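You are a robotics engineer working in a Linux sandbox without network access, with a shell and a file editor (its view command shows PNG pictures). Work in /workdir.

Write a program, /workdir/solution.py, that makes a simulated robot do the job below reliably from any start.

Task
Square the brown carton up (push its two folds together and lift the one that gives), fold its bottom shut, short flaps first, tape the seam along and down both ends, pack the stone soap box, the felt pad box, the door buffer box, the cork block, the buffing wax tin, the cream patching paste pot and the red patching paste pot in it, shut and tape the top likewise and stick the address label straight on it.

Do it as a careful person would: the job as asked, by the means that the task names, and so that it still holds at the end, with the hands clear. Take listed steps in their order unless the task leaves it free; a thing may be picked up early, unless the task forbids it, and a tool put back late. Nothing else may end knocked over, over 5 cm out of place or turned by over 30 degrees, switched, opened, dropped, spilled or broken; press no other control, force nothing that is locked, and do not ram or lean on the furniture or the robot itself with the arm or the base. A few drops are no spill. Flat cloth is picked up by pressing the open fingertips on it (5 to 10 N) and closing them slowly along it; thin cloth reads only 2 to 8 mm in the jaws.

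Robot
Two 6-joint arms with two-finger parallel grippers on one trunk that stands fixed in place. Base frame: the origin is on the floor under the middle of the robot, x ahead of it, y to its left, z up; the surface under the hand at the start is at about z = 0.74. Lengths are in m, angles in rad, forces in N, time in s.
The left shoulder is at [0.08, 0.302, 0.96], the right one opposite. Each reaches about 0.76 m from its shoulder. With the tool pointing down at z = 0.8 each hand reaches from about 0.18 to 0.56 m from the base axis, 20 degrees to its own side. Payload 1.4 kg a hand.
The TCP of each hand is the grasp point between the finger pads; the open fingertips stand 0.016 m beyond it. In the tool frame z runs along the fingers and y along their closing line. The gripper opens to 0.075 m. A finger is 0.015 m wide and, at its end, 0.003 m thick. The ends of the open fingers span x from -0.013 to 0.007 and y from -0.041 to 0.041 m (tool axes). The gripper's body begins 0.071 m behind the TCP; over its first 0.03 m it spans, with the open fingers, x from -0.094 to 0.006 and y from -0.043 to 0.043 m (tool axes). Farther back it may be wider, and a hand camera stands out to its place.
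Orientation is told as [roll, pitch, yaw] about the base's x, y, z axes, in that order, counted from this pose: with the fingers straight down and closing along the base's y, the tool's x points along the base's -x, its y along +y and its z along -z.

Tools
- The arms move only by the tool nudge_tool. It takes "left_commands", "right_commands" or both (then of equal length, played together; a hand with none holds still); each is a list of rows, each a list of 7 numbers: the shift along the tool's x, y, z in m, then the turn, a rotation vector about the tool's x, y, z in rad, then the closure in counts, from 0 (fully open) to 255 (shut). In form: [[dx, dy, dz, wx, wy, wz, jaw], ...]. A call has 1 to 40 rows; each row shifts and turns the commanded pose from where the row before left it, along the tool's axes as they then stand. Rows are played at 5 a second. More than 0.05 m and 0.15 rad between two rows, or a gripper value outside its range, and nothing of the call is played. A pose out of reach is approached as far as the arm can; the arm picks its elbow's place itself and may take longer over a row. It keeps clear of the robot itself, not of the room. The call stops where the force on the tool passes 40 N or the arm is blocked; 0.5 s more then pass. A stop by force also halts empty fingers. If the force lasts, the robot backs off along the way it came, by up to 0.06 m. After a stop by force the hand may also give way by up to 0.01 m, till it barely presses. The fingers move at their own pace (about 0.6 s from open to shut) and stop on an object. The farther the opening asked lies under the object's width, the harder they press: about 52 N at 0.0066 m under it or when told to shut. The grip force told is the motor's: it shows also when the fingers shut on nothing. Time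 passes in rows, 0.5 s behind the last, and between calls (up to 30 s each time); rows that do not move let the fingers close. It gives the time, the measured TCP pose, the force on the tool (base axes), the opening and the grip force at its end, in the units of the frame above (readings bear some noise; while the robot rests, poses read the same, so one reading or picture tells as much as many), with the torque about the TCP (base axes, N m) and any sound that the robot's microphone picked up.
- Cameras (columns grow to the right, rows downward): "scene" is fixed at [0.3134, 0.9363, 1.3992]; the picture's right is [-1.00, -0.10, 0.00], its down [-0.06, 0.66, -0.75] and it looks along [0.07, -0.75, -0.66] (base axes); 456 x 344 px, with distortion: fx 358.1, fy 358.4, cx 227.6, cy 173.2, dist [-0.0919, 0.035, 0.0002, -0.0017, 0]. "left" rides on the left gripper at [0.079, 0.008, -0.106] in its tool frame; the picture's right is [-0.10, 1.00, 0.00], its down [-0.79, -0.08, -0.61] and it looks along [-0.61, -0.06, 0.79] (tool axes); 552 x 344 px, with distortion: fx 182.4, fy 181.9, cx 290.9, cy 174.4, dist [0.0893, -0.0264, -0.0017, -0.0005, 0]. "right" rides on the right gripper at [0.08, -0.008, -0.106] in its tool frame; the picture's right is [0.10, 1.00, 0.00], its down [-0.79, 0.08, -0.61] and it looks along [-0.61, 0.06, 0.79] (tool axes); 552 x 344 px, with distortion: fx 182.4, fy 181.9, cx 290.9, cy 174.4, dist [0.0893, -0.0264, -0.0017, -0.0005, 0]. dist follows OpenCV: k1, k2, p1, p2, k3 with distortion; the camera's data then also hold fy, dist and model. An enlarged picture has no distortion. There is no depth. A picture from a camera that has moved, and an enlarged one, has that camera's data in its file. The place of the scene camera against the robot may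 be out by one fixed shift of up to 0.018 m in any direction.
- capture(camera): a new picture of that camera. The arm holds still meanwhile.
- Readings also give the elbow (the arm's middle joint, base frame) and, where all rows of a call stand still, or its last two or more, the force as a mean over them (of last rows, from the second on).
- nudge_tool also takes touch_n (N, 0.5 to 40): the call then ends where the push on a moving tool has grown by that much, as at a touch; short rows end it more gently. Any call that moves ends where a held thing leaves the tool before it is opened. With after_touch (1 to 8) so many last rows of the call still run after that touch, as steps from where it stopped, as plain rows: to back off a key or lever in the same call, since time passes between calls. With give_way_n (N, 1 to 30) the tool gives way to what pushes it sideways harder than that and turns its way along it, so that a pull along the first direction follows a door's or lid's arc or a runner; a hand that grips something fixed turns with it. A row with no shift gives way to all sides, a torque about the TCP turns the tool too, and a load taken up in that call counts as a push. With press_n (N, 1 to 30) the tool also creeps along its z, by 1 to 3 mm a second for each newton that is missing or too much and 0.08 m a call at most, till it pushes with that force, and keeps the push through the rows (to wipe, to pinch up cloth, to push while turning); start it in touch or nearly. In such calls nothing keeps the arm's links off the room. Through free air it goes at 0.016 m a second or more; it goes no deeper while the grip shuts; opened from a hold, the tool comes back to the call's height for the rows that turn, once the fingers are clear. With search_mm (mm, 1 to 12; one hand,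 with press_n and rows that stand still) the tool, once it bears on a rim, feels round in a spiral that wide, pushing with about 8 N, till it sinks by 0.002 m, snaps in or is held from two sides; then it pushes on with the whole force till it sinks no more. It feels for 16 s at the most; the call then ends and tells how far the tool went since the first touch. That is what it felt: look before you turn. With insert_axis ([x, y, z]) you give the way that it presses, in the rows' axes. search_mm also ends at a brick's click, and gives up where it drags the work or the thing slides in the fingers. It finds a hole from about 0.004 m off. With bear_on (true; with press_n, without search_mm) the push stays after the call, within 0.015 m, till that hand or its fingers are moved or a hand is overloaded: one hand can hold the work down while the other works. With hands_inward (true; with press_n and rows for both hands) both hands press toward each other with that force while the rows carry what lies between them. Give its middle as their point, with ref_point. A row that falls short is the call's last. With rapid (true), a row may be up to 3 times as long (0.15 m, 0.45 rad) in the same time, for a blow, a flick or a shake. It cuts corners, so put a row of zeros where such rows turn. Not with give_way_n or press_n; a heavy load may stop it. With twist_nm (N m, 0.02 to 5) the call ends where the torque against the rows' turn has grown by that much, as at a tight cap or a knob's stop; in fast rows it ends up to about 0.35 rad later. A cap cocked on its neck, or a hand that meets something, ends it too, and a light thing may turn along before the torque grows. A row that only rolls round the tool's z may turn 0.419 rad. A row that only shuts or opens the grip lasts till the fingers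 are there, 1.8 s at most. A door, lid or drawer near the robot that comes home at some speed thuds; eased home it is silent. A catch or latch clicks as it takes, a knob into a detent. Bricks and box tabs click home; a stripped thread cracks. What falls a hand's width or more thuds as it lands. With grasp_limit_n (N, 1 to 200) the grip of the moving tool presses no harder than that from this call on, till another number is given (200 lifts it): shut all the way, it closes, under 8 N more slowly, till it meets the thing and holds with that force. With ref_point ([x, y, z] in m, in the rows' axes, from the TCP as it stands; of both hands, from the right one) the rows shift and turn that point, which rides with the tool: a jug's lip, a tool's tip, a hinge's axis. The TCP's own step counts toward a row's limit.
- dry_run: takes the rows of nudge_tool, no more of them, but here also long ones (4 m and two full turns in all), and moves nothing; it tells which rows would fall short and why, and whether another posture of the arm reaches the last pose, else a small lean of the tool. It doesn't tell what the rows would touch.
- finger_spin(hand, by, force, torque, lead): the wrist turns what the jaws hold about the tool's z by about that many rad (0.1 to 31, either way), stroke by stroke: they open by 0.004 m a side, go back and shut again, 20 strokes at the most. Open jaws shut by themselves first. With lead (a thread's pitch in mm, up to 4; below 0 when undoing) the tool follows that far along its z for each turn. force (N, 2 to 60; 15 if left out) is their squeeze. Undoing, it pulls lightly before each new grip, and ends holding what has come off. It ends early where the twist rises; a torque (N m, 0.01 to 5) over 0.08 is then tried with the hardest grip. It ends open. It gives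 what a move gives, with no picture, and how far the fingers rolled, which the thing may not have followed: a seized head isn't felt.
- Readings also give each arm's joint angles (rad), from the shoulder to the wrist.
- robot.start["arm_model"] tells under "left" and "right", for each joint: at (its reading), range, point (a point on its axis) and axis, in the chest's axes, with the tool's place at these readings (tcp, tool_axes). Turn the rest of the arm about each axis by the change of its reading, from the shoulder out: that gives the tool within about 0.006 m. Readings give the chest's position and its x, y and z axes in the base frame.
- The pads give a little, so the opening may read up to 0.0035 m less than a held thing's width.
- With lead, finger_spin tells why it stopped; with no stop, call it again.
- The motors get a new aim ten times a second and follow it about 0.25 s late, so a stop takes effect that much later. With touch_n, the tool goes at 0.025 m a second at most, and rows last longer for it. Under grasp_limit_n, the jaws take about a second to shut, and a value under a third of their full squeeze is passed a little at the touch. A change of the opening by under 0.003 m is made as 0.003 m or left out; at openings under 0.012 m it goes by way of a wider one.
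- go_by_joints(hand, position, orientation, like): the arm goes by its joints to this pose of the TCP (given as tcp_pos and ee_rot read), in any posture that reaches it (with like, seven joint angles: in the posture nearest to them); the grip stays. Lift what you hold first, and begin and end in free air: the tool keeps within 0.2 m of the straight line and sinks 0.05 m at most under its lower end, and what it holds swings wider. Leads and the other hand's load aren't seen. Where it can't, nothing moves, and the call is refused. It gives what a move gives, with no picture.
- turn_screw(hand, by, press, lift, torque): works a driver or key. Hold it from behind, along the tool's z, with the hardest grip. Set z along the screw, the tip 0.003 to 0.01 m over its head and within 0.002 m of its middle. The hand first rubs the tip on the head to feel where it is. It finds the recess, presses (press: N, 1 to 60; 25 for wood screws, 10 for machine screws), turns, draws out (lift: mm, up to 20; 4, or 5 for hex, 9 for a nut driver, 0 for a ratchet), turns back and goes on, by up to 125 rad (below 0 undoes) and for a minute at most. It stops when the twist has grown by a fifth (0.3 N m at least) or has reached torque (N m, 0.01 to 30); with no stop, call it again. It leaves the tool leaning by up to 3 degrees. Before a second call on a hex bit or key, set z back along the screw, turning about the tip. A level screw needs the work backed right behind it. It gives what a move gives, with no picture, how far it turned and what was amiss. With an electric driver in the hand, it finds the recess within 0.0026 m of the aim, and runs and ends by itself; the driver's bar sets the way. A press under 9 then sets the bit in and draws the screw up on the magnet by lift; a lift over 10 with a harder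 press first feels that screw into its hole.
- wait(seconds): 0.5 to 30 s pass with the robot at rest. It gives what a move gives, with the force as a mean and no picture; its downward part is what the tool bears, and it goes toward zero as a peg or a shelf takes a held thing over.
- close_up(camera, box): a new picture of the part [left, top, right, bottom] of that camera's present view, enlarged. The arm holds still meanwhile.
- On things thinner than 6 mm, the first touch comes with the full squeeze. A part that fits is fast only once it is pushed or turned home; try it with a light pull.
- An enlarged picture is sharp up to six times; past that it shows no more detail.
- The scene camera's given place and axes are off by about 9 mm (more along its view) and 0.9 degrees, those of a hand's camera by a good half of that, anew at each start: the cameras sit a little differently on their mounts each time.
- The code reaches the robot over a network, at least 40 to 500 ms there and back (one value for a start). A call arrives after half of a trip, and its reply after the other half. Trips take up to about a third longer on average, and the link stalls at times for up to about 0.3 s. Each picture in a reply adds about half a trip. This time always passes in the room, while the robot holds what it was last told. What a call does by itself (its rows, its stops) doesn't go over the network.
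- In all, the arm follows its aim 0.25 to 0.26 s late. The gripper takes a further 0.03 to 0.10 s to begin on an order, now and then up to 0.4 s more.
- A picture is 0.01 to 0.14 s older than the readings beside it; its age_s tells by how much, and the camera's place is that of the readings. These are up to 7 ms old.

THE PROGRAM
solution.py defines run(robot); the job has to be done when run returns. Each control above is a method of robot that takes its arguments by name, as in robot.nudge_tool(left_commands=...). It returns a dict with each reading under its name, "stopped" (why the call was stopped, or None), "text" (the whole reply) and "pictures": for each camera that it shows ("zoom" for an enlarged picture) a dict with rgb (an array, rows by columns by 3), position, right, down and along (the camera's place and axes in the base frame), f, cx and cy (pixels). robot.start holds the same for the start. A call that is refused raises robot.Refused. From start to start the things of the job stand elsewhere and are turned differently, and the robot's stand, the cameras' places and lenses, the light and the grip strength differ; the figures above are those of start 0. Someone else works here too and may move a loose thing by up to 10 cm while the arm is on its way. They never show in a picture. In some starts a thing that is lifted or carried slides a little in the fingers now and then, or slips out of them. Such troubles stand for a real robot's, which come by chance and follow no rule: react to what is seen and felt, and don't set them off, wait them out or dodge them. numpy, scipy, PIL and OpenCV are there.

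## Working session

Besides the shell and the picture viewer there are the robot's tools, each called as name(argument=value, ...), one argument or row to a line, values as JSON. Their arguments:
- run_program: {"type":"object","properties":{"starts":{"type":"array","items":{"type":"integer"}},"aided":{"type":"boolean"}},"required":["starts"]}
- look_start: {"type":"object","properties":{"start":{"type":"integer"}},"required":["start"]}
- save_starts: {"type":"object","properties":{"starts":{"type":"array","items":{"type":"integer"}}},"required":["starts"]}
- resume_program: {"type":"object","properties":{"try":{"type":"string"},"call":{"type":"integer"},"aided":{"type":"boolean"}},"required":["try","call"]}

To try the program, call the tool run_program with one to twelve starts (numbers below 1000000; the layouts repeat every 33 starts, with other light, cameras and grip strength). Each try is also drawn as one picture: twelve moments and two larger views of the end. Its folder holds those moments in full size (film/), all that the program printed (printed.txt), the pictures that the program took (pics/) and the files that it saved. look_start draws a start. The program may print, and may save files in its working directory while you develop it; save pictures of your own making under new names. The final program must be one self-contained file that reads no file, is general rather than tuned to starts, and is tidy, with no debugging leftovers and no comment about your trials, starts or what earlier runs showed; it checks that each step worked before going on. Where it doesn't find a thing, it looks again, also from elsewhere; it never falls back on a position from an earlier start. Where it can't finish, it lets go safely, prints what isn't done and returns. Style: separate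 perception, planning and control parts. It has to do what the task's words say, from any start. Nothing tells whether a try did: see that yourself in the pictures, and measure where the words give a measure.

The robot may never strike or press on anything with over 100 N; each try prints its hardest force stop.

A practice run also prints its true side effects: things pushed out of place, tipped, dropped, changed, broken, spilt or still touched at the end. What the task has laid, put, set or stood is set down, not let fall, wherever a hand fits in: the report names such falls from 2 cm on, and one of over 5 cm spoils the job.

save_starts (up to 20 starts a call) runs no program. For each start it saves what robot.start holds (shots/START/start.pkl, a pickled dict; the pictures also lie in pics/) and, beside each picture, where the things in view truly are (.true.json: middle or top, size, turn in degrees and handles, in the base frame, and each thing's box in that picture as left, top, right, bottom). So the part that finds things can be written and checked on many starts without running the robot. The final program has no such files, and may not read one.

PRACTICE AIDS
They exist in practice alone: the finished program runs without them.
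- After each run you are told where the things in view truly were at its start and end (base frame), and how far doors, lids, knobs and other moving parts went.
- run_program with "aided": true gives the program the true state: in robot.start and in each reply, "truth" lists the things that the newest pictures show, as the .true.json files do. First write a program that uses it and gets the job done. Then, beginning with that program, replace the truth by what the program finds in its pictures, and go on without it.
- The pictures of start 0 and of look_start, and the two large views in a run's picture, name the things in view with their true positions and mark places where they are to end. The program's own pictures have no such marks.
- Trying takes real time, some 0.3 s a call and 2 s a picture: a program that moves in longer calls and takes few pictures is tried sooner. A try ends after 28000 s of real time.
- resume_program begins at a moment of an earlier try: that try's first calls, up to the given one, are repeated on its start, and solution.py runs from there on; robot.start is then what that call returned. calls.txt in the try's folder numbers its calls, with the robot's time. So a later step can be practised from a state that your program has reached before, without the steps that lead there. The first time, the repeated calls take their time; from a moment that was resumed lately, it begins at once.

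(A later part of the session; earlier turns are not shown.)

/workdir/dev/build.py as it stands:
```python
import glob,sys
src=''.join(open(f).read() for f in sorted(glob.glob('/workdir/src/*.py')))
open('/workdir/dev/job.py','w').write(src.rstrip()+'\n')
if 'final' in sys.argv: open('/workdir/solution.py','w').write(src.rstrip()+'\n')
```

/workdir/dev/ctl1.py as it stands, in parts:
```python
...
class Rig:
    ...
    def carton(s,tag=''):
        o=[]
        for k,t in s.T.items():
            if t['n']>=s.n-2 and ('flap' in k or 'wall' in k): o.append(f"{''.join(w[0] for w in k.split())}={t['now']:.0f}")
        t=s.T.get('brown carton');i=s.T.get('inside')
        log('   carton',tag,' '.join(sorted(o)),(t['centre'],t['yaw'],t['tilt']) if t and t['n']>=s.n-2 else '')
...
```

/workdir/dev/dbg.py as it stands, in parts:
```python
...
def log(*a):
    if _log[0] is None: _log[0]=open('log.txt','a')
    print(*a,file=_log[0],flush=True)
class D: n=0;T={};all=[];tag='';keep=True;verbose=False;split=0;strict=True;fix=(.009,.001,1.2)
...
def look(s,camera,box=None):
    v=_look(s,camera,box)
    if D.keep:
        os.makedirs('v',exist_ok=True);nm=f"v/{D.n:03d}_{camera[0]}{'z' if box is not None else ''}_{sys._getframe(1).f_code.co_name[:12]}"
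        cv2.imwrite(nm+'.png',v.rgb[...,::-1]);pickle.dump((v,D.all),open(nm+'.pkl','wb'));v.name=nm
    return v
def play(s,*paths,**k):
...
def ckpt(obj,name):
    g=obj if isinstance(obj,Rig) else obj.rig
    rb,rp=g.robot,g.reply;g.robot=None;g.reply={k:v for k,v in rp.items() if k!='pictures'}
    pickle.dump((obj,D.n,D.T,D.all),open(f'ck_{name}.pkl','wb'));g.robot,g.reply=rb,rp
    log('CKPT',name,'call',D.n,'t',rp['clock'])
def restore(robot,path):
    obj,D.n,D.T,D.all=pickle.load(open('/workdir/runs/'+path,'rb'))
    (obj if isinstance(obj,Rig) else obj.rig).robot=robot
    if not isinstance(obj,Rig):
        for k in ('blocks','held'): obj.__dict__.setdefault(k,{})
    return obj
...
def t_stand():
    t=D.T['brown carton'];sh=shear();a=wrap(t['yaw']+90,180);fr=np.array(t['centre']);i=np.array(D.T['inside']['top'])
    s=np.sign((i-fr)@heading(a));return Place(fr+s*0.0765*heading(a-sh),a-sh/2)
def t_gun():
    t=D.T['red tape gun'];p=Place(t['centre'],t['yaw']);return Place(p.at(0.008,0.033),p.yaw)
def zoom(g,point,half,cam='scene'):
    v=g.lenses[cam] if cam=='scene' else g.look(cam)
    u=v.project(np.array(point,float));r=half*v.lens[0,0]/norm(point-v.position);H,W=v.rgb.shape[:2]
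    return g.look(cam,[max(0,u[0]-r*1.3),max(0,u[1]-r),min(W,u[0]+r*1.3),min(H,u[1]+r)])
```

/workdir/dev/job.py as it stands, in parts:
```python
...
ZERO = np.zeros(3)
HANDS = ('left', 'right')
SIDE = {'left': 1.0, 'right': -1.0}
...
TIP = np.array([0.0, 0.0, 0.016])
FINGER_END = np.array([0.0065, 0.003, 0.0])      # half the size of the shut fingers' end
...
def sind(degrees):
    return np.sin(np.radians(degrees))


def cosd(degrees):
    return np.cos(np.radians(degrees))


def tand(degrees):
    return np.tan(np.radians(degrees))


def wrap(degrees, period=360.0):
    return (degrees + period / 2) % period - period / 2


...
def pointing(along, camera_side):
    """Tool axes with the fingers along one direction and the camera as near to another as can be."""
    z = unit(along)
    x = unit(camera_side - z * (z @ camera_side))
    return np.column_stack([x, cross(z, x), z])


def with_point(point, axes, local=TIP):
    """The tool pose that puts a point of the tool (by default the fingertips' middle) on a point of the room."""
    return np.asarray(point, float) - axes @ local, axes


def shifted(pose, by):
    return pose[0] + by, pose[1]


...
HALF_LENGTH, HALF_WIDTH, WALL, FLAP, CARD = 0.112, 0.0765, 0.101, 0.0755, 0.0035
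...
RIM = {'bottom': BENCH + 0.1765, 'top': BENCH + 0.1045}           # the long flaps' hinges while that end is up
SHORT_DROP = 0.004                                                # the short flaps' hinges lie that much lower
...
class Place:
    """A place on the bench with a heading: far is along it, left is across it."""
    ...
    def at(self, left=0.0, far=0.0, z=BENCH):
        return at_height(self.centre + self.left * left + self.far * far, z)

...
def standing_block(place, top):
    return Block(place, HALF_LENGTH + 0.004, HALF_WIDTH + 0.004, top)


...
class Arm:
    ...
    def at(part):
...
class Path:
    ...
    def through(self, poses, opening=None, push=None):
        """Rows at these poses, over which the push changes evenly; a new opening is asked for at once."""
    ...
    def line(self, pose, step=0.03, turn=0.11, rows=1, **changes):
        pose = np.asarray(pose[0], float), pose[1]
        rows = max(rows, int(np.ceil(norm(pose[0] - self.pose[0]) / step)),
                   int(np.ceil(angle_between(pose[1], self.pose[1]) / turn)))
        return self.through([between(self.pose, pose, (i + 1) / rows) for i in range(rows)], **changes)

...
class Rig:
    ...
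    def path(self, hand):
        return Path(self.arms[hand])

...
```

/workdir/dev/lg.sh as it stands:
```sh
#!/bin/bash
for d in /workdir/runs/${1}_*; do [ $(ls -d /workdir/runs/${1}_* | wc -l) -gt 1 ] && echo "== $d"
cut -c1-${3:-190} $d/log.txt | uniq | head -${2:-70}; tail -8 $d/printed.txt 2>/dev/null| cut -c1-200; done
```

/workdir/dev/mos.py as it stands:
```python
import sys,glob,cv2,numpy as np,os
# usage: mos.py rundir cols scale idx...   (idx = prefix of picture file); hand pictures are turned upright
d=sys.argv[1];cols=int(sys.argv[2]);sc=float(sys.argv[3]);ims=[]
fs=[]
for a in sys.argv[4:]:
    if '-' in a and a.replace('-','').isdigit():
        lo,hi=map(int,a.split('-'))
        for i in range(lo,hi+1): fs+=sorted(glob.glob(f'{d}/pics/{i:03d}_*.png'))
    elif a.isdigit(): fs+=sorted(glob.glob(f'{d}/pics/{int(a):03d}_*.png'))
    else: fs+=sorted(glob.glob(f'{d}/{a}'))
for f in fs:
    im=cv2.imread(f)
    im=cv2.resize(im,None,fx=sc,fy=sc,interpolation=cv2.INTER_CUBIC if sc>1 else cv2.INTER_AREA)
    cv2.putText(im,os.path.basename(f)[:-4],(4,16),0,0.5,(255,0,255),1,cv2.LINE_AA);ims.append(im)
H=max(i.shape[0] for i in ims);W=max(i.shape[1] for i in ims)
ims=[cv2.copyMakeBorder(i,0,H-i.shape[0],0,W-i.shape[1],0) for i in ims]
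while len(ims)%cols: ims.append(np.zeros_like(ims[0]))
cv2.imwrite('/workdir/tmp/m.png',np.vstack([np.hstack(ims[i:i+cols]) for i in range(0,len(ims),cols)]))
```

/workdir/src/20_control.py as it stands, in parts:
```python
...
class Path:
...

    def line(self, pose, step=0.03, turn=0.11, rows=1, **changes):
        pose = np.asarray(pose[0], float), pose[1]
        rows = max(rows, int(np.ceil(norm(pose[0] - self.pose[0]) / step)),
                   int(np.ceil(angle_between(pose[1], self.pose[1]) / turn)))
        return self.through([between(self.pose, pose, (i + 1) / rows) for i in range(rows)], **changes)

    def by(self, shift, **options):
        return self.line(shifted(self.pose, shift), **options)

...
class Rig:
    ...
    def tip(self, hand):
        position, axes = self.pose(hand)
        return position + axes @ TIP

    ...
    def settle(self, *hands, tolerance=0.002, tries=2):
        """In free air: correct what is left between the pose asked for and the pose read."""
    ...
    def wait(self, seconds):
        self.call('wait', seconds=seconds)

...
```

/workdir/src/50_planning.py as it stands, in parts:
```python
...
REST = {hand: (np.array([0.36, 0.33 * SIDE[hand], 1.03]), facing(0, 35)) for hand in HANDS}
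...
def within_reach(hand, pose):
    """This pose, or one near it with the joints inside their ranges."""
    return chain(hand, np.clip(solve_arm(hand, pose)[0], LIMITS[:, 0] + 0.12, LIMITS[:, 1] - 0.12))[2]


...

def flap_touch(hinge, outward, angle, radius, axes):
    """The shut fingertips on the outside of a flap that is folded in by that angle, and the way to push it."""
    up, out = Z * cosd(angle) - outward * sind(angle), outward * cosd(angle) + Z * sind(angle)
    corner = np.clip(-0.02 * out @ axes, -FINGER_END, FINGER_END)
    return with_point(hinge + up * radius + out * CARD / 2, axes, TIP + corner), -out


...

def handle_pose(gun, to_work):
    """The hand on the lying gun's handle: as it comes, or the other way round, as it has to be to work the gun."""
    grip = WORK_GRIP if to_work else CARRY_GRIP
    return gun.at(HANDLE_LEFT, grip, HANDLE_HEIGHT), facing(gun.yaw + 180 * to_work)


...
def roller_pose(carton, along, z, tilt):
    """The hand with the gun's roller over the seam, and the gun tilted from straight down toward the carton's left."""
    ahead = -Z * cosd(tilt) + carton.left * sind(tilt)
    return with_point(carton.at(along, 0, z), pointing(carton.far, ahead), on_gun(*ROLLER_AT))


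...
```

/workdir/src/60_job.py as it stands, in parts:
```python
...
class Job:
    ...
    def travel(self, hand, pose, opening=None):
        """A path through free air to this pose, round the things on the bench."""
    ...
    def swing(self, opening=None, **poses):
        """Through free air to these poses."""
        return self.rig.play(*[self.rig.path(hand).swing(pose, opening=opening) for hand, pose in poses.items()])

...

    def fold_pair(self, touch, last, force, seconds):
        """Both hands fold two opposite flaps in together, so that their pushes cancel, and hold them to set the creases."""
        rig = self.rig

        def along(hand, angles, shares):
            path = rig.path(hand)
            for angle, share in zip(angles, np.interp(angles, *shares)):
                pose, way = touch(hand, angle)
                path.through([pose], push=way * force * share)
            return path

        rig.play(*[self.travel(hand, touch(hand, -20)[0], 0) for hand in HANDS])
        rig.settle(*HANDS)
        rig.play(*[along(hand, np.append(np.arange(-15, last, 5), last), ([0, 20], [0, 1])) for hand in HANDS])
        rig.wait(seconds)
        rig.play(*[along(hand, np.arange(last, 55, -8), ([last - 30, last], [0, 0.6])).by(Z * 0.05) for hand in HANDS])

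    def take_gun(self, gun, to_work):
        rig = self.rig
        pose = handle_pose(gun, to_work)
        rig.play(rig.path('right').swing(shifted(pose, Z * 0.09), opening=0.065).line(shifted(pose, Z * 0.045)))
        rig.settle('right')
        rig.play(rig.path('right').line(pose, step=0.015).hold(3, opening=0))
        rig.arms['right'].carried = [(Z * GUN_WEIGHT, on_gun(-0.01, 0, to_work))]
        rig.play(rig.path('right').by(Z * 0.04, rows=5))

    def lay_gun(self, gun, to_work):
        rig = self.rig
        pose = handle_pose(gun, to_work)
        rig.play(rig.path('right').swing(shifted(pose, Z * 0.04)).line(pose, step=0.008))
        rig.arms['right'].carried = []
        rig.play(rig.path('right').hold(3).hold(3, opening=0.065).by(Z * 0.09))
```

```bash
cd /workdir; dev/lg.sh 055
```

```text
[0.4186 0.0056 0.74  ] 14.650000000000006
#87 t=174 a-10 L[498,66,978] e[2,0,-1] F[6,-2,1] w0 R[338,-51,982] e[-1,1,1] F[-6,-1,-3] w0 W=88.5 lbf=92 rbf=92 |[338,-13,866] y-76 t90
     q [ 21.7  24.2  84.1  36.4  56.  -45.7] tau [ 0.78 -1.95  1.39 -0.19  0.12  0.14] lag [ 1. -1.  1. -1.  1.  1.] ff [0. 0. 0. 0. 0. 0.]
#88 t=175 a0 L[493,63,982] e[6,1,1] F[8,-2,2] w0 R[343,-48,984] e[-4,1,1] F[-7,0,-2] w0 W=87.4 lbf=92 rbf=92 |[338,-13,866] y-75 t90
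     q [ 22.5  22.4  86.   35.1  57.  -44.9] tau [ 1.04 -1.93  1.56 -0.1   0.05  0.16] lag [ 1. -1.  1. -1.  1.  1.] ff [0. 0. 0. 0. 0. 0.]
#89 t=176 a9 L[479,56,984] e[1,-2,1] F[9,1,2] w0 R[355,-45,986] e[0,0,1] F[-10,-3,-3] w0 W=87.4 bbf=11 fbf=9 lbf=92 rbf=92 |[340,-17,866] y-73 t90
     q [ 23.8  20.6  88.3  34.8  57.  -43.7] tau [ 2.27 -1.31  1.81  0.42 -0.46  0.28] lag [ 1. -1.  1. -1.  1.  1.] ff [ 1.76  0.26  0.77  0.56 -0.62  0.17]
#90 t=178 a18 L[468,51,982] e[-2,-3,-3] F[12,2,4] w0 R[364,-40,986] e[0,1,-1] F[-12,-5,-2] w0 W=87.4 bbf=21 fbf=13 lbf=92 rbf=92 |[348,-23,866] y-70 t90
     q [ 24.8  19.5  90.3  34.8  57.1 -43. ] tau [ 3.22 -1.28  2.46  0.75 -0.67  0.42] lag [ 1. -1.  1. -1.  1.  1.] ff [ 2.72  0.85  1.53  0.96 -0.91  0.26]
#91 t=179 a27 L[465,52,981] e[5,2,-6] F[12,2,2] w0 R[367,-39,986] e[-7,0,-1] F[-13,-5,0] w0 W=87.4 bbf=23 fbf=16 lbf=92 rbf=92 |[347,-23,866] y-69 t90
     q [ 25.6  17.9  92.6  32.7  59.3 -42.1] tau [ 3.37 -1.13  2.05  0.93 -0.8   0.41] lag [ 1. -1.  1. -1.  1.  1.] ff [ 2.41  1.18  1.68  0.93 -0.78  0.24]
#92 t=180 a36 L[459,53,981] e[11,7,-7] F[13,2,2] w0 R[372,-37,984] e[-14,-1,-4] F[-13,-4,-1] w0 W=87.4 bbf=23 fbf=23 lbf=92 rbf=92 |[345,-24,866] y-67 t90
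     q [ 26.4  16.3  94.4  32.   61.4 -41.5] tau [ 3.64 -1.61  2.87  0.81 -0.85  0.47] lag [ 1. -1.  1. -1.  1.  1.] ff [ 2.01  1.38  1.71  0.86 -0.63  0.2 ]
#93 t=181 a45 L[461,49,975] e[14,4,1] F[7,4,7] w0 R[380,-34,977] e[-6,2,4] F[-3,-1,8] w0 W=87.4 bbf=26 fbf=35 lbf=92 rbf=92 |[345,-24,866] y-67 t90
     q [ 26.7  16.1  97.4  27.7  61.4 -41. ] tau [ 3.41  2.27  3.5   1.18 -0.85  0.41] lag [ 1.  1.  1. -1.  1.  1.] ff [ 2.21  2.04  2.24  1.04 -0.63  0.22]
#94 t=182 a55 L[460,47,967] e[13,1,5] F[6,3,8] w0 R[387,-31,965] e[2,5,4] F[-3,0,7] w0 W=87.4 bbf=30 fbf=52 ftf=3 lbf=92 rbf=92 |[342,-25,866] y-67 t90
     q [ 27.   16.1  99.8  24.5  61.3 -40.7] tau [ 2.97  3.56  3.79  1.46 -0.71  0.35] lag [ 1.  1.  1. -1.  1.  1.] ff [ 2.1   2.75  2.8   1.21 -0.51  0.22]
#95 t=184 a70 L[460,48,952] e[13,2,4] F[4,2,9] w0 R[386,-32,945] e[0,3,-2] F[0,0,8] w0 W=87.5 bbf=31 btf=-4 fbf=75 ftf=10 lbf=92 rbf=92 |[334,-28,866] y-67 t90
     q [ 27.   16.8 102.3  21.8  61.5 -40.5] tau [ 2.25  4.39  4.3   1.61 -0.35  0.28] lag [ 1.  1.  1. -1.  1.  1.] ff [ 1.3   3.62  3.42  1.38 -0.12  0.17]
#96 t=185 a90 L[463,49,951] e[18,3,18] F[2,3,17] w0 R[389,-32,933] e[-3,2,-1] F[-2,0,10] w0 W=87.5 bbf=33 fbf=90 ftf=8 lbf=92 rbf=92 |[336,-27,866] y-67 t90
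     q [ 26.9  16.5 103.4  19.5  62.3 -39.9] tau [1.14 6.31 6.04 1.23 0.07 0.06] lag [ 1.  1.  1. -1.  1.  1.] ff [0.   4.08 3.4  1.22 0.41 0.06]
CKPT long0 call 96 t 184.9
```

```bash
cd /workdir; python3 - <<'E'
p='src/50_planning.py';s=open(p).read()
a=s.index('def flap_touch(');b=s.index('def handle_pose(')
new='''def flap_touch(hinge, outward, angle, radius, axes, moment):
    """The shut fingertips on the outside of a flap that is folded in by that angle, and the push that bends it on."""
    up, out = Z * cosd(angle) - outward * sind(angle), outward * cosd(angle) + Z * sind(angle)
    corner = np.clip(-0.02 * out @ axes, -FINGER_END, FINGER_END)
    push = -out * moment / radius * np.interp(angle, [0, 15, 45, 100], [0, 1, 1, 0.7])
    return with_point(hinge + up * radius + out * CARD / 2, axes, TIP + corner), push


def short_flap_touch(hand, carton, rim, angle):
    """Each hand folds the short flap on its own side; it fits between the long flaps with its camera outward."""
    outward = carton.left * SIDE[hand]
    lean, radius = (np.interp(angle, [0, 90, 150], values) for values in ([38, 38, 24], [0.064, 0.06, 0.055]))
    axes = pointing(-Z - outward * tand(lean) + carton.far * tand(5), outward)
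    return flap_touch(carton.at(HALF_LENGTH * SIDE[hand], 0.005, rim - SHORT_DROP), outward, angle, radius, axes, 0.3)


def long_flap_touch(hand, carton, rim, angle):
    """The left hand folds the far long flap and the right hand the near one, each reaching in from its own end."""
    outward, end = carton.far * SIDE[hand], carton.left * SIDE[hand]
    axes = pointing(-Z - end * tand(50) + carton.far * tand(8), end)
    hinge = carton.at(0.008 * SIDE[hand], HALF_WIDTH * SIDE[hand], rim)
    return flap_touch(hinge, outward, angle, np.interp(angle, [35, 90], [0.067, 0.058]), axes, 0.56)


'''
s=s[:a]+new+s[b:]
open(p,'w').write(s)
p='src/60_job.py';s=open(p).read()
s=s.replace("def fold_pair(self, touch, last, force, seconds):","def fold_pair(self, touch, last, seconds):")
s=s.replace('''                pose, way = touch(hand, angle)
                path.through([pose], push=way * force * share)''','''                pose, push = touch(hand, angle)
                path.through([pose], push=push * share)''')
s=s.replace("([0, 20], [0, 1])","([0, last], [1, 1])")
open(p,'w').write(s)
E
python3 dev/build.py
cat > solution.py <<'E'
import sys; sys.path.insert(0,'/workdir/dev')
from dbg import *
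def run(robot):
    j=restore(robot,'052_start9/ck_short.pkl');g=rig=j.rig
    D.verbose=True
    c=t_stand();log(c.centre,c.yaw)
    D.split=4
    j.fold_pair(lambda h,t:long_flap_touch(h,c,RIM['bottom'],t),90,6);zoom(g,c.at(0,0,.93),.2)
    D.split=0
    if D.T['back bottom flap']['now']<45: return
    c=t_stand();j.blocks['carton']=standing_block(c,0.965)
    g.play(*[j.travel(h,REST[h]) for h in HANDS]);g.look('right');ckpt(j,'long')
    gun=t_gun()
    j.take_gun(gun,False)
    spot=Place(gun.at(0,-0.05),70)
    j.lay_gun(spot,False);g.look('scene')
    gun=t_gun();ckpt(j,'turned')
    j.take_gun(gun,True)
    g.play(g.path('right').line(within_reach('right',shifted(g.arms['right'].goal,[-0.08,0,0.1]))).swing(roller_pose(c,-0.2,0.95,5)))
    g.look('scene');g.look('right');log(D.T['red tape gun']);zoom(g,c.at(-0.2,0,1.0),.15);ckpt(j,'gun')
E
```

```text
(no output)
```

resume_program(
  try="runs/052_start9",
  call=83,
  aided=true,
)

```text
start 9: the program ran to its end; ended at 193 s after 14 calls; force stops 0; side effects: none; picture: runs/056_start9/film.png
truly, at the start (base frame, m): brown carton middle [0.498, -0.03, 0.742], turned -98.0 degrees; stone soap box middle [0.429, 0.272, 0.754], turned -140.0 degrees; brown carton inside top [0.454, -0.024, 0.818], turned -98.0 degrees; felt pad box middle [0.559, 0.254, 0.756], turned 136.0 degrees; door buffer box middle [0.51, 0.42, 0.752], turned 135.0 degrees; cork block middle [0.682, 0.232, 0.753], turned 36.0 degrees; buffing wax tin middle [0.374, 0.162, 0.755], turned 38.0 degrees; patching paste pot middle [0.417, 0.404, 0.76], turned 57.0 degrees; patching paste pot middle [0.702, 0.341, 0.76], turned -101.0 degrees; address label middle [0.611, -0.557, 0.815], turned -79.0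 degrees; brown carton front bottom flap middle [0.41, -0.018, 0.742], turned to 0.0 degrees (shut 90.0, open 0.0); brown carton back bottom flap middle [0.389, -0.166, 0.751], turned to 0.0 degrees (shut 90.0, open 0.0); brown carton left bottom flap middle [0.419, 0.016, 0.748], turned to 0.0 degrees (shut 90.0, open 0.0); brown carton back wall middle [0.477, -0.179, 0.751], turned to 178.0 degrees (shut 90.0, open 0.0); brown carton left wall middle [0.503, 0.005, 0.748], turned to 2.0 degrees (shut 90.0, open 0.0); brown carton right wall middle [0.472, -0.214, 0.744], turned to 2.0 degrees (shut 90.0, open 0.0)
truly, at the end (base frame, m): brown carton middle [0.379, -0.027, 0.866], turned -59.0 degrees; brown carton inside top [0.445, 0.012, 0.911], turned -59.0 degrees; cork block middle [0.682, 0.232, 0.753], turned 36.0 degrees; patching paste pot middle [0.417, 0.404, 0.76], turned 57.0 degrees; patching paste pot middle [0.702, 0.341, 0.76], turned -101.0 degrees; address label middle [0.611, -0.557, 0.815], turned -79.0 degrees; brown carton front bottom flap middle [0.395, -0.017, 0.95], turned to 29.1 degrees (shut 90.0, open 0.0); brown carton back bottom flap middle [0.495, 0.041, 0.95], turned to 30.7 degrees (shut 90.0, open 0.0); brown carton left bottom flap middle [0.407, 0.075, 0.912], turned to 91.5 degrees (shut 90.0, open 0.0); brown carton right bottom flap middle [0.483, -0.051, 0.912], turned to 91.4 degrees (shut 90.0, open 0.0); brown carton back wall middle [0.511, 0.051, 0.866], turned to 90.6 degrees (shut 90.0, open 0.0); brown carton left wall middle [0.388, 0.108, 0.866], turned to 89.4 degrees (shut 90.0, open 0.0); brown carton right wall middle [0.502, -0.084, 0.866], turned to 89.4 degrees (shut 90.0, open 0.0); brown carton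 front top flap middle [0.378, -0.027, 0.778], turned to -0.8 degrees (shut 90.0, open 0.0); brown carton right top flap middle [0.502, -0.084, 0.782], turned to -0.0 degrees (shut 90.0, open 0.0); leaflet middle [0.812, -0.102, 0.873], turned -90.0 degrees
truly, parts that move: brown carton front bottom flap turns from 90 (shut) to 0 (open) degrees: 0 at the start, 0 to 52.9 on the way, 29.1 at the end; brown carton back bottom flap turns from 90 (shut) to 0 (open) degrees: 0 at the start, 0 to 67.7 on the way, 30.7 at the end; brown carton left bottom flap turns from 90 (shut) to 0 (open) degrees: 0 at the start, 0 to 91.8 on the way, 91.5 at the end; brown carton back wall turns from 90 (shut) to 0 (open) degrees: 178 at the start, 90.6 to 178 on the way, 90.6 at the end; brown carton left wall turns from 90 (shut) to 0 (open) degrees: 2 at the start, 2 to 89.4 on the way, 89.4 at the end; brown carton right wall turns from 90 (shut) to 0 (open) degrees: 2 at the start, 2 to 89.4 on the way, 89.4 at the end; brown carton right bottom flap turns from 90 (shut) to 0 (open) degrees: 91.6 at the start, 91.4 to 91.6 on the way, 91.4 at the end; brown carton right top flap turns from 90 (shut) to 0 (open) degrees: -0 at the start, -0 to -0 on the way, -0 at the end
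```

```bash
cd /workdir; dev/lg.sh 056; python3 dev/mos.py runs/056_start9 3 0.8 'v/*.png'
```

```text
[0.4186 0.0056 0.74  ] 14.650000000000006
#84 t=170  .4 L[512,57,996] e[0,2,11] F[1,0,2] w0 R[323,-41,1024] e[0,2,-2] F[4,3,3] w0 W=88.9 lbf=92 rbf=92 |[344,-13,866] y-75 t90
#85 t=171 fold_pair L[513,56,997] e[1,1,12] F[2,0,3] w0 R[320,-42,982] e[-2,0,-5] F[0,1,2] w0 W=88.9 lbf=92 rbf=92 |[344,-13,866] y-75 t90
#86 t=172 settle L[512,55,991] e[0,0,6] F[1,0,3] w0 R[322,-42,983] e[0,0,-4] F[2,1,-1] w0 W=88.9 lbf=92 rbf=92 |[344,-13,866] y-75 t90
#87 t=173 settle L[513,54,985] e[0,-1,0] F[-1,1,2] w0 R[324,-42,985] e[1,0,-1] F[3,2,1] w0 W=88.9 lbf=92 rbf=92 |[344,-13,866] y-75 t90
#88 t=175  .4 L[496,48,987] e[5,1,-5] F[9,-2,3] w0 R[343,-33,996] e[0,1,1] F[-6,-1,-3] w0 W=87.6 lbf=92 rbf=92 |[341,-14,866] y-74 t90
#89 t=177  .8 L[463,37,983] e[-6,0,-10] F[14,2,4] w0 R[372,-28,990] e[8,-3,-5] F[-12,-5,-2] w0 W=87.4 bbf=27 fbf=26 lbf=92 rbf=92 |[342,-18,866] y-71 t90
#90 t=178  .12 L[427,26,966] e[-24,-4,-19] F[8,-1,5] w0 R[395,-21,978] e[12,-1,-6] F[-9,-3,0] w0 W=87.5 bbf=68 btf=3 fbf=47 lbf=92 rbf=92 |[345,-17,866] y-71 t90
#91 t=180  .16 L[423,34,943] e[-16,7,-22] F[8,0,6] w0 R[402,-23,958] e[7,-6,-7] F[-3,-1,8] w0 W=87.4 bbf=31 fbf=38 lbf=92 rbf=91 |[378,-15,866] y-58 t90
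#92 t=182  .20 L[434,40,934] e[1,15,-11] F[4,5,11] w0 R[388,-25,938] e[-15,-10,-6] F[-2,-3,11] w0 W=87.4 bbf=31 fbf=49 lbf=92 rbf=91 |[377,-16,866] y-58 t90
#93 t=183 fold_pair L[440,44,931] e[8,19,-4] F[2,6,15] w0 R[386,-22,934] e[-21,-8,0] F[-4,-3,13] w0 W=87.4 bbf=31 btf=3 fbf=53 lbf=92 rbf=91 |[380,-14,866] y-58 t90
#95 t=191  .4 L[433,30,949] e[-3,3,-10] F[-1,0,-4] w0 R[397,-17,956] e[-1,-1,-2] F[3,0,-2] w0 W=89.4 bbf=31 fbf=30 lbf=92 rbf=91 |[388,-18,866] y-58 t90
#96 t=192 fold_pair L[441,26,1018] e[3,-2,1] F[0,0,-2] w0 R[396,-14,1018] e[2,3,2] F[0,-1,-3] w0 W=89.4 bbf=31 fbf=29 lbf=92 rbf=91 |[388,-18,866] y-58 t90
```

View /workdir/tmp/m.png

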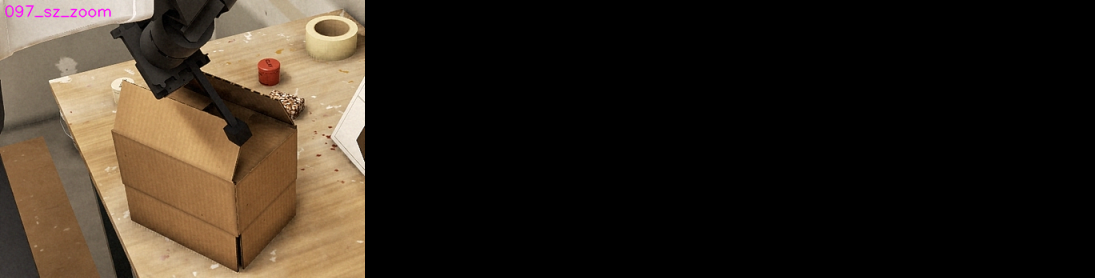

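```bash
cd /workdir; python3 - <<'E'
p='src/50_planning.py';s=open(p).read()
a=s.index('def flap_touch(');b=s.index('def handle_pose(')
new='''def short_flap_way(hand, carton, rim, last):
    """(pose, push) for one hand's shut fingertips to fold the short flap on its own side in by last degrees.

    With its camera outward, the hand fits between the long flaps."""
    outward, way = carton.left * SIDE[hand], []
    hinge = carton.at(HALF_LENGTH * SIDE[hand], 0.005, rim - SHORT_DROP)
    for angle in np.linspace(-20, last, 34):
        lean, radius = (np.interp(angle, [0, 90, 150], values) for values in ([38, 38, 24], [0.064, 0.058, 0.055]))
        axes = pointing(-Z - outward * tand(lean) + carton.far * tand(5), outward)
        up, out = Z * cosd(angle) - outward * sind(angle), outward * cosd(angle) + Z * sind(angle)
        corner = np.clip(-0.02 * out @ axes, -FINGER_END, FINGER_END)
        force = np.interp(angle, [0, 12, 25, 45], [0, 4.5, 4.5, 3.5])
        way.append((with_point(hinge + up * radius + out * CARD / 2, axes, TIP + corner), -out * force))
    return way


def long_flap_way(hand, carton, rim):
    """The same for a long flap, the far one for the left hand: level until its crease has given, and then down."""
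    outward, end = carton.far * SIDE[hand], carton.left * SIDE[hand]
    axes = pointing(-Z - end * tand(50) + carton.far * tand(8), end)
    hinge = carton.at(0.008 * SIDE[hand], HALF_WIDTH * SIDE[hand], rim)
    marks = np.array([(-0.032, 0.052, 0, 0), (-0.014, 0.052, 0, 0), (-0.002, 0.052, 5, 2), (0.01, 0.052, 8.5, 3),
                      (0.02, 0.051, 8.5, 3.5), (0.03, 0.048, 6.5, 4), (0.038, 0.04, 4.5, 5), (0.044, 0.022, 2, 7),
                      (0.045, 0.005, 0, 7.5)])
    steps = np.linspace(0, len(marks) - 1, 3 * len(marks) - 2)
    return [(with_point(hinge - outward * inward + Z * up, axes), -outward * squeeze - Z * press)
            for inward, up, squeeze, press in zip(*(np.interp(steps, range(len(marks)), column) for column in marks.T))]


'''
s=s[:a]+new+s[b:]
open(p,'w').write(s)
p='src/60_job.py';s=open(p).read()
a=s.index('    def fold_pair(');b=s.index('    def take_gun(')
new='''    def fold_pair(self, ways, seconds):
        """Both hands fold two opposite flaps in together, so that their pushes cancel, and hold them to set the creases."""
        rig = self.rig
        rig.play(*[self.travel(hand, ways[hand][0][0], 0) for hand in HANDS])
        rig.settle(*HANDS)
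        rig.play(*[rig.path(hand).along(ways[hand]) for hand in HANDS])
        rig.wait(seconds)
        paths = [rig.path(hand) for hand in HANDS]
        for path in paths:
            back = ways[path.hand][:len(ways[path.hand]) // 2:-2]
            path.along([(pose, push * 0.5 ** (i + 1)) for i, (pose, push) in enumerate(back)]).by(Z * 0.06, push=ZERO)
        rig.play(*paths)

'''
s=s[:a]+new+s[b:]
open(p,'w').write(s)
p='src/20_control.py';s=open(p).read()
s=s.replace('''    def line(self, pose, step''','''    def along(self, way):
        for pose, push in way:
            self.through([pose], push=push)
        return self

    def line(self, pose, step''')
open(p,'w').write(s)
E
python3 dev/build.py
python3 - <<'E'
s=open('/workdir/solution.py').read()
s=s.replace("j.fold_pair(lambda h,t:long_flap_touch(h,c,RIM['bottom'],t),90,6)","j.fold_pair({h:long_flap_way(h,c,RIM['bottom']) for h in HANDS},6)").replace("D.split=4","D.split=6")
open('/workdir/solution.py','w').write(s)
E
```

```text
(no output)
```

resume_program(
  try="runs/052_start9",
  call=83,
  aided=true,
)

```text
start 9: the program ran to its end; ended at 192 s after 12 calls; force stops 0; side effects: none; picture: runs/057_start9/film.png
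truly, at the start (base frame, m): brown carton middle [0.498, -0.03, 0.742], turned -98.0 degrees; stone soap box middle [0.429, 0.272, 0.754], turned -140.0 degrees; brown carton inside top [0.454, -0.024, 0.818], turned -98.0 degrees; felt pad box middle [0.559, 0.254, 0.756], turned 136.0 degrees; door buffer box middle [0.51, 0.42, 0.752], turned 135.0 degrees; cork block middle [0.682, 0.232, 0.753], turned 36.0 degrees; buffing wax tin middle [0.374, 0.162, 0.755], turned 38.0 degrees; patching paste pot middle [0.417, 0.404, 0.76], turned 57.0 degrees; patching paste pot middle [0.702, 0.341, 0.76], turned -101.0 degrees; address label middle [0.611, -0.557, 0.815], turned -79.0 degrees; brown carton front bottom flap middle [0.41, -0.018, 0.742], turned to 0.0 degrees (shut 90.0, open 0.0); brown carton back bottom flap middle [0.389, -0.166, 0.751], turned to 0.0 degrees (shut 90.0, open 0.0); brown carton left bottom flap middle [0.419, 0.016, 0.748], turned to 0.0 degrees (shut 90.0, open 0.0); brown carton back wall middle [0.477, -0.179, 0.751], turned to 178.0 degrees (shut 90.0, open 0.0); brown carton left wall middle [0.503, 0.005, 0.748], turned to 2.0 degrees (shut 90.0, open 0.0); brown carton right wall middle [0.472, -0.214, 0.744], turned to 2.0 degrees (shut 90.0, open 0.0)
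truly, at the end (base frame, m): brown carton middle [0.312, -0.046, 0.866], turned -64.0 degrees; brown carton inside top [0.381, -0.013, 0.911], turned -64.0 degrees; felt pad box middle [0.559, 0.254, 0.756], turned 136.0 degrees; door buffer box middle [0.51, 0.42, 0.752], turned 135.0 degrees; cork block middle [0.682, 0.232, 0.753], turned 36.0 degrees; patching paste pot middle [0.417, 0.404, 0.76], turned 57.0 degrees; patching paste pot middle [0.702, 0.341, 0.76], turned -101.0 degrees; address label middle [0.611, -0.557, 0.815], turned -79.0 degrees; brown carton back bottom flap middle [0.442, 0.009, 0.953], turned to 18.7 degrees (shut 90.0, open 0.0); brown carton front bottom flap middle [0.337, -0.034, 0.943], turned to 48.2 degrees (shut 90.0, open 0.0); brown carton right bottom flap middle [0.415, -0.082, 0.912], turned to 91.5 degrees (shut 90.0, open 0.0); brown carton left bottom flap middle [0.349, 0.05, 0.912], turned to 91.6 degrees (shut 90.0, open 0.0); brown carton back wall middle [0.453, 0.014, 0.866], turned to 92.6 degrees (shut 90.0, open 0.0); brown carton right wall middle [0.431, -0.117, 0.866], turned to 87.4 degrees (shut 90.0, open 0.0); brown carton left wall middle [0.334, 0.085, 0.866], turned to 87.4 degrees (shut 90.0, open 0.0); brown carton back top flap middle [0.454, 0.014, 0.778], turned to -0.8 degrees (shut 90.0, open 0.0)
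truly, parts that move: brown carton front bottom flap turns from 90 (shut) to 0 (open) degrees: 0 at the start, 0 to 90.4 on the way, 48.2 at the end; brown carton back bottom flap turns from 90 (shut) to 0 (open) degrees: 0 at the start, 0 to 36.4 on the way, 18.7 at the end; brown carton left bottom flap turns from 90 (shut) to 0 (open) degrees: 0 at the start, 0 to 91.8 on the way, 91.6 at the end; brown carton back wall turns from 90 (shut) to 0 (open) degrees: 178 at the start, 91.1 to 178 on the way, 92.6 at the end; brown carton left wall turns from 90 (shut) to 0 (open) degrees: 2 at the start, 2 to 88.9 on the way, 87.4 at the end; brown carton right wall turns from 90 (shut) to 0 (open) degrees: 2 at the start, 2 to 88.9 on the way, 87.4 at the end; brown carton right bottom flap turns from 90 (shut) to 0 (open) degrees: 91.6 at the start, 91.5 to 91.6 on the way, 91.5 at the end; brown carton right top flap turns from 90 (shut) to 0 (open) degrees: -0 at the start, -0 to -0 on the way, -0 at the end
```

```bash
cd /workdir; dev/lg.sh 057; python3 dev/mos.py runs/057_start9 3 0.8 'v/*.png'
```

```text
[0.4186 0.0056 0.74  ] 14.650000000000006
#84 t=171 fold_pair L[518,53,987] e[1,1,9] F[2,-1,2] w0 R[317,-41,976] e[-1,1,-3] F[0,1,3] w0 W=88.9 lbf=92 rbf=92 |[344,-13,866] y-75 t90
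#85 t=172 settle L[517,51,984] e[0,-1,5] F[-2,2,1] w0 R[318,-42,976] e[0,0,-3] F[3,2,1] w0 W=88.9 lbf=92 rbf=92 |[344,-13,866] y-75 t90
#86 t=173 settle L[517,52,981] e[0,-1,2] F[-1,0,1] w0 R[318,-42,978] e[0,0,-1] F[4,1,0] w0 W=88.9 lbf=92 rbf=92 |[344,-13,866] y-75 t90
#87 t=175  .6 L[488,46,974] e[-4,1,-5] F[10,-1,4] w0 R[347,-35,978] e[4,0,-1] F[-8,-2,-2] w0 W=87.4 bbf=9 fbf=8 lbf=92 rbf=92 |[338,-18,866] y-71 t90
#88 t=177  .12 L[469,43,969] e[-2,3,-9] F[13,3,2] w0 R[368,-31,973] e[3,-2,-5] F[-15,-3,0] w0 W=87.4 bbf=25 fbf=26 lbf=92 rbf=92 |[344,-19,866] y-69 t90
#89 t=179  .18 L[463,42,967] e[12,7,-2] F[12,2,4] w0 R[378,-27,966] e[-5,-3,-3] F[-11,-1,2] w0 W=87.4 bbf=30 fbf=44 lbf=92 rbf=92 |[340,-20,866] y-68 t90
#90 t=181  .24 L[461,40,952] e[19,8,14] F[2,3,15] w0 R[392,-22,932] e[1,0,-5] F[0,2,8] w0 W=87.8 bbf=35 btf=-3 fbf=90 ftf=8 lbf=92 rbf=92 |[331,-24,866] y-69 t90
#91 t=182 fold_pair L[462,41,951] e[21,9,20] F[1,4,17] w0 R[395,-19,933] e[3,3,1] F[0,1,10] w0 W=87.8 bbf=36 fbf=90 ftf=7 lbf=92 rbf=92 |[333,-23,866] y-69 t90
#93 t=191  .6 L[461,37,976] e[1,-1,0] F[-7,2,-2] w0 R[379,-24,978] e[5,3,2] F[7,1,2] w0 W=87.4 bbf=19 fbf=48 lbf=92 rbf=92 |[322,-38,866] y-63 t90
#94 t=192 fold_pair L[464,36,1034] e[4,-2,-2] F[-2,-1,-2] w0 R[375,-24,1030] e[1,3,-6] F[-3,-1,-5] w0 W=87.4 bbf=19 fbf=48 lbf=92 rbf=92 |[322,-38,866] y-63 t90
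```

View /workdir/tmp/m.png

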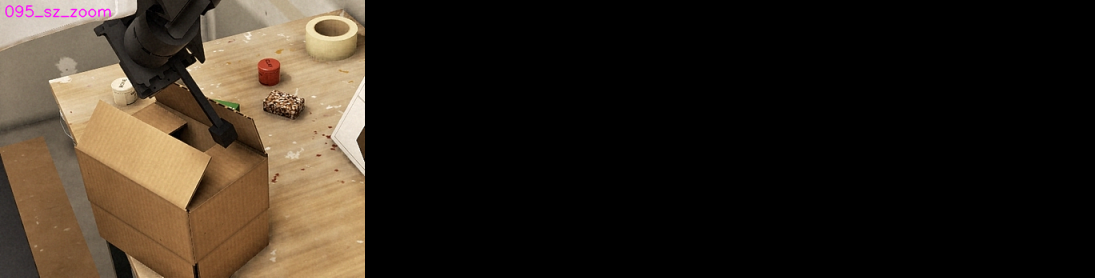

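```bash
cd /workdir; python3 - <<'E'
p='src/50_planning.py';s=open(p).read()
a=s.index('def short_flap_way(');b=s.index('def handle_pose(')
new='''class Flap:
    """How one hand's shut fingertips fold a flap in. The left hand takes the left short flap and the far long one.

    Each hand reaches in from its own end with its camera outward: that way it fits between the long flaps."""

    def __init__(self, hand, carton, rim, short):
        self.end, self.far, self.short = carton.left * SIDE[hand], carton.far, short
        if short:
            self.outward, self.hinge = self.end, carton.at(HALF_LENGTH * SIDE[hand], 0.005, rim - SHORT_DROP)
        else:
            self.outward, self.hinge = carton.far * SIDE[hand], carton.at(0.008 * SIDE[hand], HALF_WIDTH * SIDE[hand], rim)

    def touch(self, angle):
        """The hand's pose on the flap at this angle, and the push that usually bends it on from there."""
        lean = np.interp(angle, [90, 150], [38, 24]) if self.short else 50
        axes = pointing(-Z - self.end * tand(lean) + self.far * tand(5 if self.short else 8), self.end)
        radius = np.interp(angle, [30, 150], [0.065, 0.054])
        up, out = Z * cosd(angle) - self.outward * sind(angle), self.outward * cosd(angle) + Z * sind(angle)
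        corner = np.clip(-0.02 * out @ axes, -FINGER_END, FINGER_END)
        moment = np.interp(angle, [0, 10, 22, 35, 70, 150], [0, 0.7, 1, 1, 0.82, 0.66]) * (0.29 if self.short else 0.45)
        return with_point(self.hinge + up * radius + out * CARD / 2, axes, TIP + corner), -out * moment / radius

    def angle_at(self, tip, aimed):
        """The flap's angle, from where the fingertips have got to when they were aimed at another."""
        position, axes = self.touch(aimed)[0]
        there, meant = (np.degrees(np.arctan2((self.hinge - point) @ self.outward, point[2] - self.hinge[2]))
                        for point in (tip, position + axes @ TIP))
        return aimed + wrap(there - meant)


'''
s=s[:a]+new+s[b:]
open(p,'w').write(s)
p='src/60_job.py';s=open(p).read()
a=s.index('    def fold_pair(');b=s.index('    def take_gun(')
new='''    def fold_pair(self, carton, rim, short):
        """Both hands fold two opposite flaps in together, so that their pushes cancel, and hold them to set the creases.

        The arms are much softer than the creases are even, so each push is adjusted to how far its flap has come."""
        rig = self.rig
        flaps = {hand: Flap(hand, carton, rim, short) for hand in HANDS}
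        effort = {hand: 1.0 for hand in HANDS}
        last, aimed = (151 if short else 92), -20

        def along(hand, angles, shares):
            path = rig.path(hand)
            for angle, share in zip(angles, shares):
                pose, push = flaps[hand].touch(angle)
                path.through([pose], push=push * share * effort[hand])
            return path

        rig.play(*[self.travel(hand, flaps[hand].touch(aimed)[0], 0) for hand in HANDS])
        rig.settle(*HANDS)
        target = 20
        for _ in range(14):
            angles = np.linspace(aimed, target, int(abs(target - aimed) / 5) + 2)[1:]
            rig.play(*[along(hand, angles, np.ones(len(angles))) for hand in HANDS])
            aimed = target
            reached = {hand: flaps[hand].angle_at(rig.tip(hand), aimed) for hand in HANDS}
            behind = min(reached.values())
            if aimed == last and behind > last - (4 if short else 10):
                break
            for hand in HANDS:
                effort[hand] = np.clip(effort[hand] + 0.012 * (aimed - reached[hand]), 0.5, 1.7)
            target = np.clip(behind + (15 if behind < 45 else 28), aimed, last)
        rig.wait(20 if short else 4)
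        angles = np.linspace(aimed, 0.5 * aimed, 10)[1:]
        rig.play(*[along(hand, angles, np.linspace(0.6, 0, 9) ** 2).by(Z * 0.06) for hand in HANDS])

'''
s=s[:a]+new+s[b:]
open(p,'w').write(s)
p='src/20_control.py';s=open(p).read()
s=s.replace('''    def along(self, way):
        for pose, push in way:
            self.through([pose], push=push)
        return self

''','')
open(p,'w').write(s)
E
python3 dev/build.py
python3 - <<'E'
s=open('/workdir/solution.py').read()
s=s.replace("j.fold_pair({h:long_flap_way(h,c,RIM['bottom']) for h in HANDS},6)","j.fold_pair(c,RIM['bottom'],False)").replace("D.split=6","D.split=0")
open('/workdir/solution.py','w').write(s)
E
```

```text
(no output)
```

resume_program(
  try="runs/052_start9",
  call=83,
  aided=true,
)

```text
start 9: the program ran to its end; ended at 226 s after 27 calls; force stops 0; side effects: cp gun is still touched; picture: runs/058_start9/film.png
truly, at the start (base frame, m): brown carton middle [0.498, -0.03, 0.742], turned -98.0 degrees; stone soap box middle [0.429, 0.272, 0.754], turned -140.0 degrees; brown carton inside top [0.454, -0.024, 0.818], turned -98.0 degrees; felt pad box middle [0.559, 0.254, 0.756], turned 136.0 degrees; door buffer box middle [0.51, 0.42, 0.752], turned 135.0 degrees; cork block middle [0.682, 0.232, 0.753], turned 36.0 degrees; buffing wax tin middle [0.374, 0.162, 0.755], turned 38.0 degrees; patching paste pot middle [0.417, 0.404, 0.76], turned 57.0 degrees; patching paste pot middle [0.702, 0.341, 0.76], turned -101.0 degrees; address label middle [0.611, -0.557, 0.815], turned -79.0 degrees; brown carton front bottom flap middle [0.41, -0.018, 0.742], turned to 0.0 degrees (shut 90.0, open 0.0); brown carton back bottom flap middle [0.389,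 -0.166, 0.751], turned to 0.0 degrees (shut 90.0, open 0.0); brown carton left bottom flap middle [0.419, 0.016, 0.748], turned to 0.0 degrees (shut 90.0, open 0.0); brown carton back wall middle [0.477, -0.179, 0.751], turned to 178.0 degrees (shut 90.0, open 0.0); brown carton left wall middle [0.503, 0.005, 0.748], turned to 2.0 degrees (shut 90.0, open 0.0); brown carton right wall middle [0.472, -0.214, 0.744], turned to 2.0 degrees (shut 90.0, open 0.0)
truly, at the end (base frame, m): brown carton middle [0.33, -0.021, 0.866], turned -75.0 degrees; brown carton inside top [0.404, -0.001, 0.911], turned -75.0 degrees; felt pad box middle [0.559, 0.254, 0.756], turned 136.0 degrees; cork block middle [0.682, 0.232, 0.753], turned 36.0 degrees; address label middle [0.611, -0.557, 0.815], turned -79.0 degrees; red tape gun middle [0.477, -0.257, 1.122], turned 47.0 degrees; brown carton left wall middle [0.376, 0.103, 0.866], turned to 87.4 degrees (shut 90.0, open 0.0); brown carton left bottom flap middle [0.384, 0.066, 0.912], turned to 91.6 degrees (shut 90.0, open 0.0); brown carton right bottom flap middle [0.426, -0.075, 0.912], turned to 91.4 degrees (shut 90.0, open 0.0); brown carton right wall middle [0.434, -0.112, 0.866], turned to 87.4 degrees (shut 90.0, open 0.0); brown carton back bottom flap middle [0.451, 0.005, 0.941], turned to 51.9 degrees (shut 90.0, open 0.0); brown carton front bottom flap middle [0.358, -0.014, 0.941], turned to 50.6 degrees (shut 90.0, open 0.0); brown carton back wall middle [0.48, 0.012, 0.866], turned to 92.6 degrees (shut 90.0, open 0.0); brown carton right top flap middle [0.434, -0.113, 0.782], turned to -0.0 degrees (shut 90.0, open 0.0); brown carton back top flap middle [0.48, 0.012, 0.778], turned to 0.4 degrees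 (shut 90.0, open 0.0); brown carton front top flap middle [0.33, -0.021, 0.778], turned to 0.8 degrees (shut 90.0, open 0.0)
truly, parts that move: brown carton front bottom flap turns from 90 (shut) to 0 (open) degrees: 0 at the start, -0.4 to 88.8 on the way, 50.6 at the end; brown carton back bottom flap turns from 90 (shut) to 0 (open) degrees: 0 at the start, 0 to 90.3 on the way, 51.9 at the end; brown carton left bottom flap turns from 90 (shut) to 0 (open) degrees: 0 at the start, 0 to 91.8 on the way, 91.6 at the end; brown carton back wall turns from 90 (shut) to 0 (open) degrees: 178 at the start, 91.1 to 178 on the way, 92.6 at the end; brown carton left wall turns from 90 (shut) to 0 (open) degrees: 2 at the start, 2 to 88.9 on the way, 87.4 at the end; brown carton right wall turns from 90 (shut) to 0 (open) degrees: 2 at the start, 2 to 88.9 on the way, 87.4 at the end; brown carton right bottom flap turns from 90 (shut) to 0 (open) degrees: 91.6 at the start, 91.4 to 91.6 on the way, 91.4 at the end; brown carton right top flap turns from 90 (shut) to 0 (open) degrees: -0 at the start, -0 to -0 on the way, -0 at the end
```

```bash
cd /workdir; dev/lg.sh 058; python3 dev/mos.py runs/058_start9 3 0.8 'v/*.png'
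```

```text
[0.4186 0.0056 0.74  ] 14.650000000000006
#84 t=171 fold_pair L[513,56,992] e[1,1,9] F[0,0,2] w0 R[324,-40,982] e[1,2,-3] F[0,1,3] w0 W=88.9 lbf=92 rbf=92 |[341,-13,866] y-76 t90
#85 t=172 settle L[512,54,987] e[1,-1,5] F[-1,1,2] w0 R[324,-42,981] e[0,1,-4] F[5,2,3] w0 W=88.9 lbf=92 rbf=92 |[341,-13,866] y-76 t90
#86 t=173 settle L[512,54,984] e[0,-1,1] F[-1,1,2] w0 R[323,-43,984] e[0,0,0] F[5,2,2] w0 W=88.9 lbf=92 rbf=92 |[341,-13,866] y-76 t90
#87 t=176 fold_pair L[466,40,983] e[-4,3,-8] F[9,2,1] w0 R[361,-29,988] e[-3,-4,-5] F[-12,-3,-1] w0 W=87.4 bbf=24 fbf=17 lbf=92 rbf=91 |[339,-13,866] y-74 t90
#88 t=177 fold_pair L[462,39,982] e[5,7,-5] F[11,2,4] w0 R[375,-25,982] e[-1,-3,-5] F[-11,-3,1] w0 W=87.4 bbf=27 fbf=33 lbf=92 rbf=91 |[339,-13,866] y-74 t90
#89 t=178 fold_pair L[449,35,972] e[2,6,-6] F[11,2,5] w0 R[385,-23,974] e[0,-3,-5] F[-10,-1,2] w0 W=87.4 bbf=46 fbf=46 lbf=92 rbf=91 |[339,-13,866] y-74 t90
#90 t=180 fold_pair L[427,29,942] e[-6,4,-9] F[3,-1,5] w0 R[401,-15,946] e[0,0,-4] F[-1,2,7] w0 W=87.4 bbf=84 fbf=77 lbf=92 rbf=91 |[339,-13,866] y-74 t90
#91 t=182 fold_pair L[435,25,934] e[4,-1,2] F[1,0,8] w0 R[406,-15,935] e[-1,0,3] F[-1,0,9] w0 W=87.4 bbf=90 fbf=88 lbf=92 rbf=91 |[339,-13,866] y-74 t90
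#93 t=190 fold_pair L[447,29,1037] e[1,-1,-1] F[-2,0,-3] w0 R[387,-17,1037] e[0,2,0] F[-5,-2,-2] w0 W=87.4 bbf=52 fbf=51 lbf=92 rbf=91 |[339,-13,866] y-74 t90
#95 t=194 run L[362,330,1030] e[2,0,0] F[3,-1,3] w0 R[360,-329,1032] e[1,1,2] F[4,1,2] w0 W=87.4 bbf=52 fbf=51 lbf=92 rbf=91 |[339,-13,866] y-74 t90
CKPT long call 96 t 193.6
#97 t=196 take_gun R[459,-384,811] e[2,1,1] F[0,0,2] w65 W=87.4 lbf=92 rbf=91 |[339,-13,866] y-74 t90
#98 t=197 settle R[457,-385,809] e[1,0,-1] F[-1,0,1] w65 W=87.4 lbf=92 rbf=91 |[339,-13,866] y-74 t90
#99 t=200 take_gun R[459,-386,766] e[2,0,1] F[0,0,3] w22 W=87.4 bbf=52 lbf=92 |[339,-13,866] y-74 t90
#100 t=202 take_gun R[464,-387,805] e[8,-1,0] F[0,1,-8] w22 W=87.4 lbf=92 rbf=91 |[339,-13,866] y-74 t90
#101 t=206 lay_gun R[502,-456,777] e[8,-1,12] F[0,1,-2] w22 W=87.4 bbf=52 fbf=51 lbf=92 |[339,-13,866] y-74 t90
#102 t=208 lay_gun R[494,-458,854] e[0,-2,-1] F[-1,2,-3] w65 W=87.4 bbf=52 fbf=51 lbf=92 |[339,-13,866] y-74 t90
CKPT turned call 103 t 208.5
#104 t=215 take_gun R[507,-445,811] e[2,1,1] F[0,0,2] w65 W=87.4 bbf=52 fbf=51 lbf=92 |[339,-13,866] y-74 t90
#105 t=218 take_gun R[505,-446,766] e[0,0,1] F[-1,0,4] w22 W=87.4 bbf=52 fbf=51 lbf=92 |[339,-13,866] y-74 t90
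#106 t=220 take_gun R[508,-444,805] e[2,2,0] F[0,0,-7] w22 W=87.4 bbf=52 fbf=51 lbf=92 |[339,-13,866] y-74 t90
#107 t=225 run R[482,-234,1166] e[1,1,29] F[3,0,1] w22 W=87.4 bbf=52 fbf=51 lbf=92 rbf=91 |[339,-13,866] y-74 t90
{'name': 'red tape gun', 'centre': [0.4913, -0.246, 1.123], 'size': [0.307, 0.125, 0.058], 'yaw': 48.2, 'tilt': 96, 'foot_top_z': [0.963, 1.282], 'handles': [[0.465, -0.249, 1.216]], 'n': 10
CKPT gun call 110 t 225.1
```

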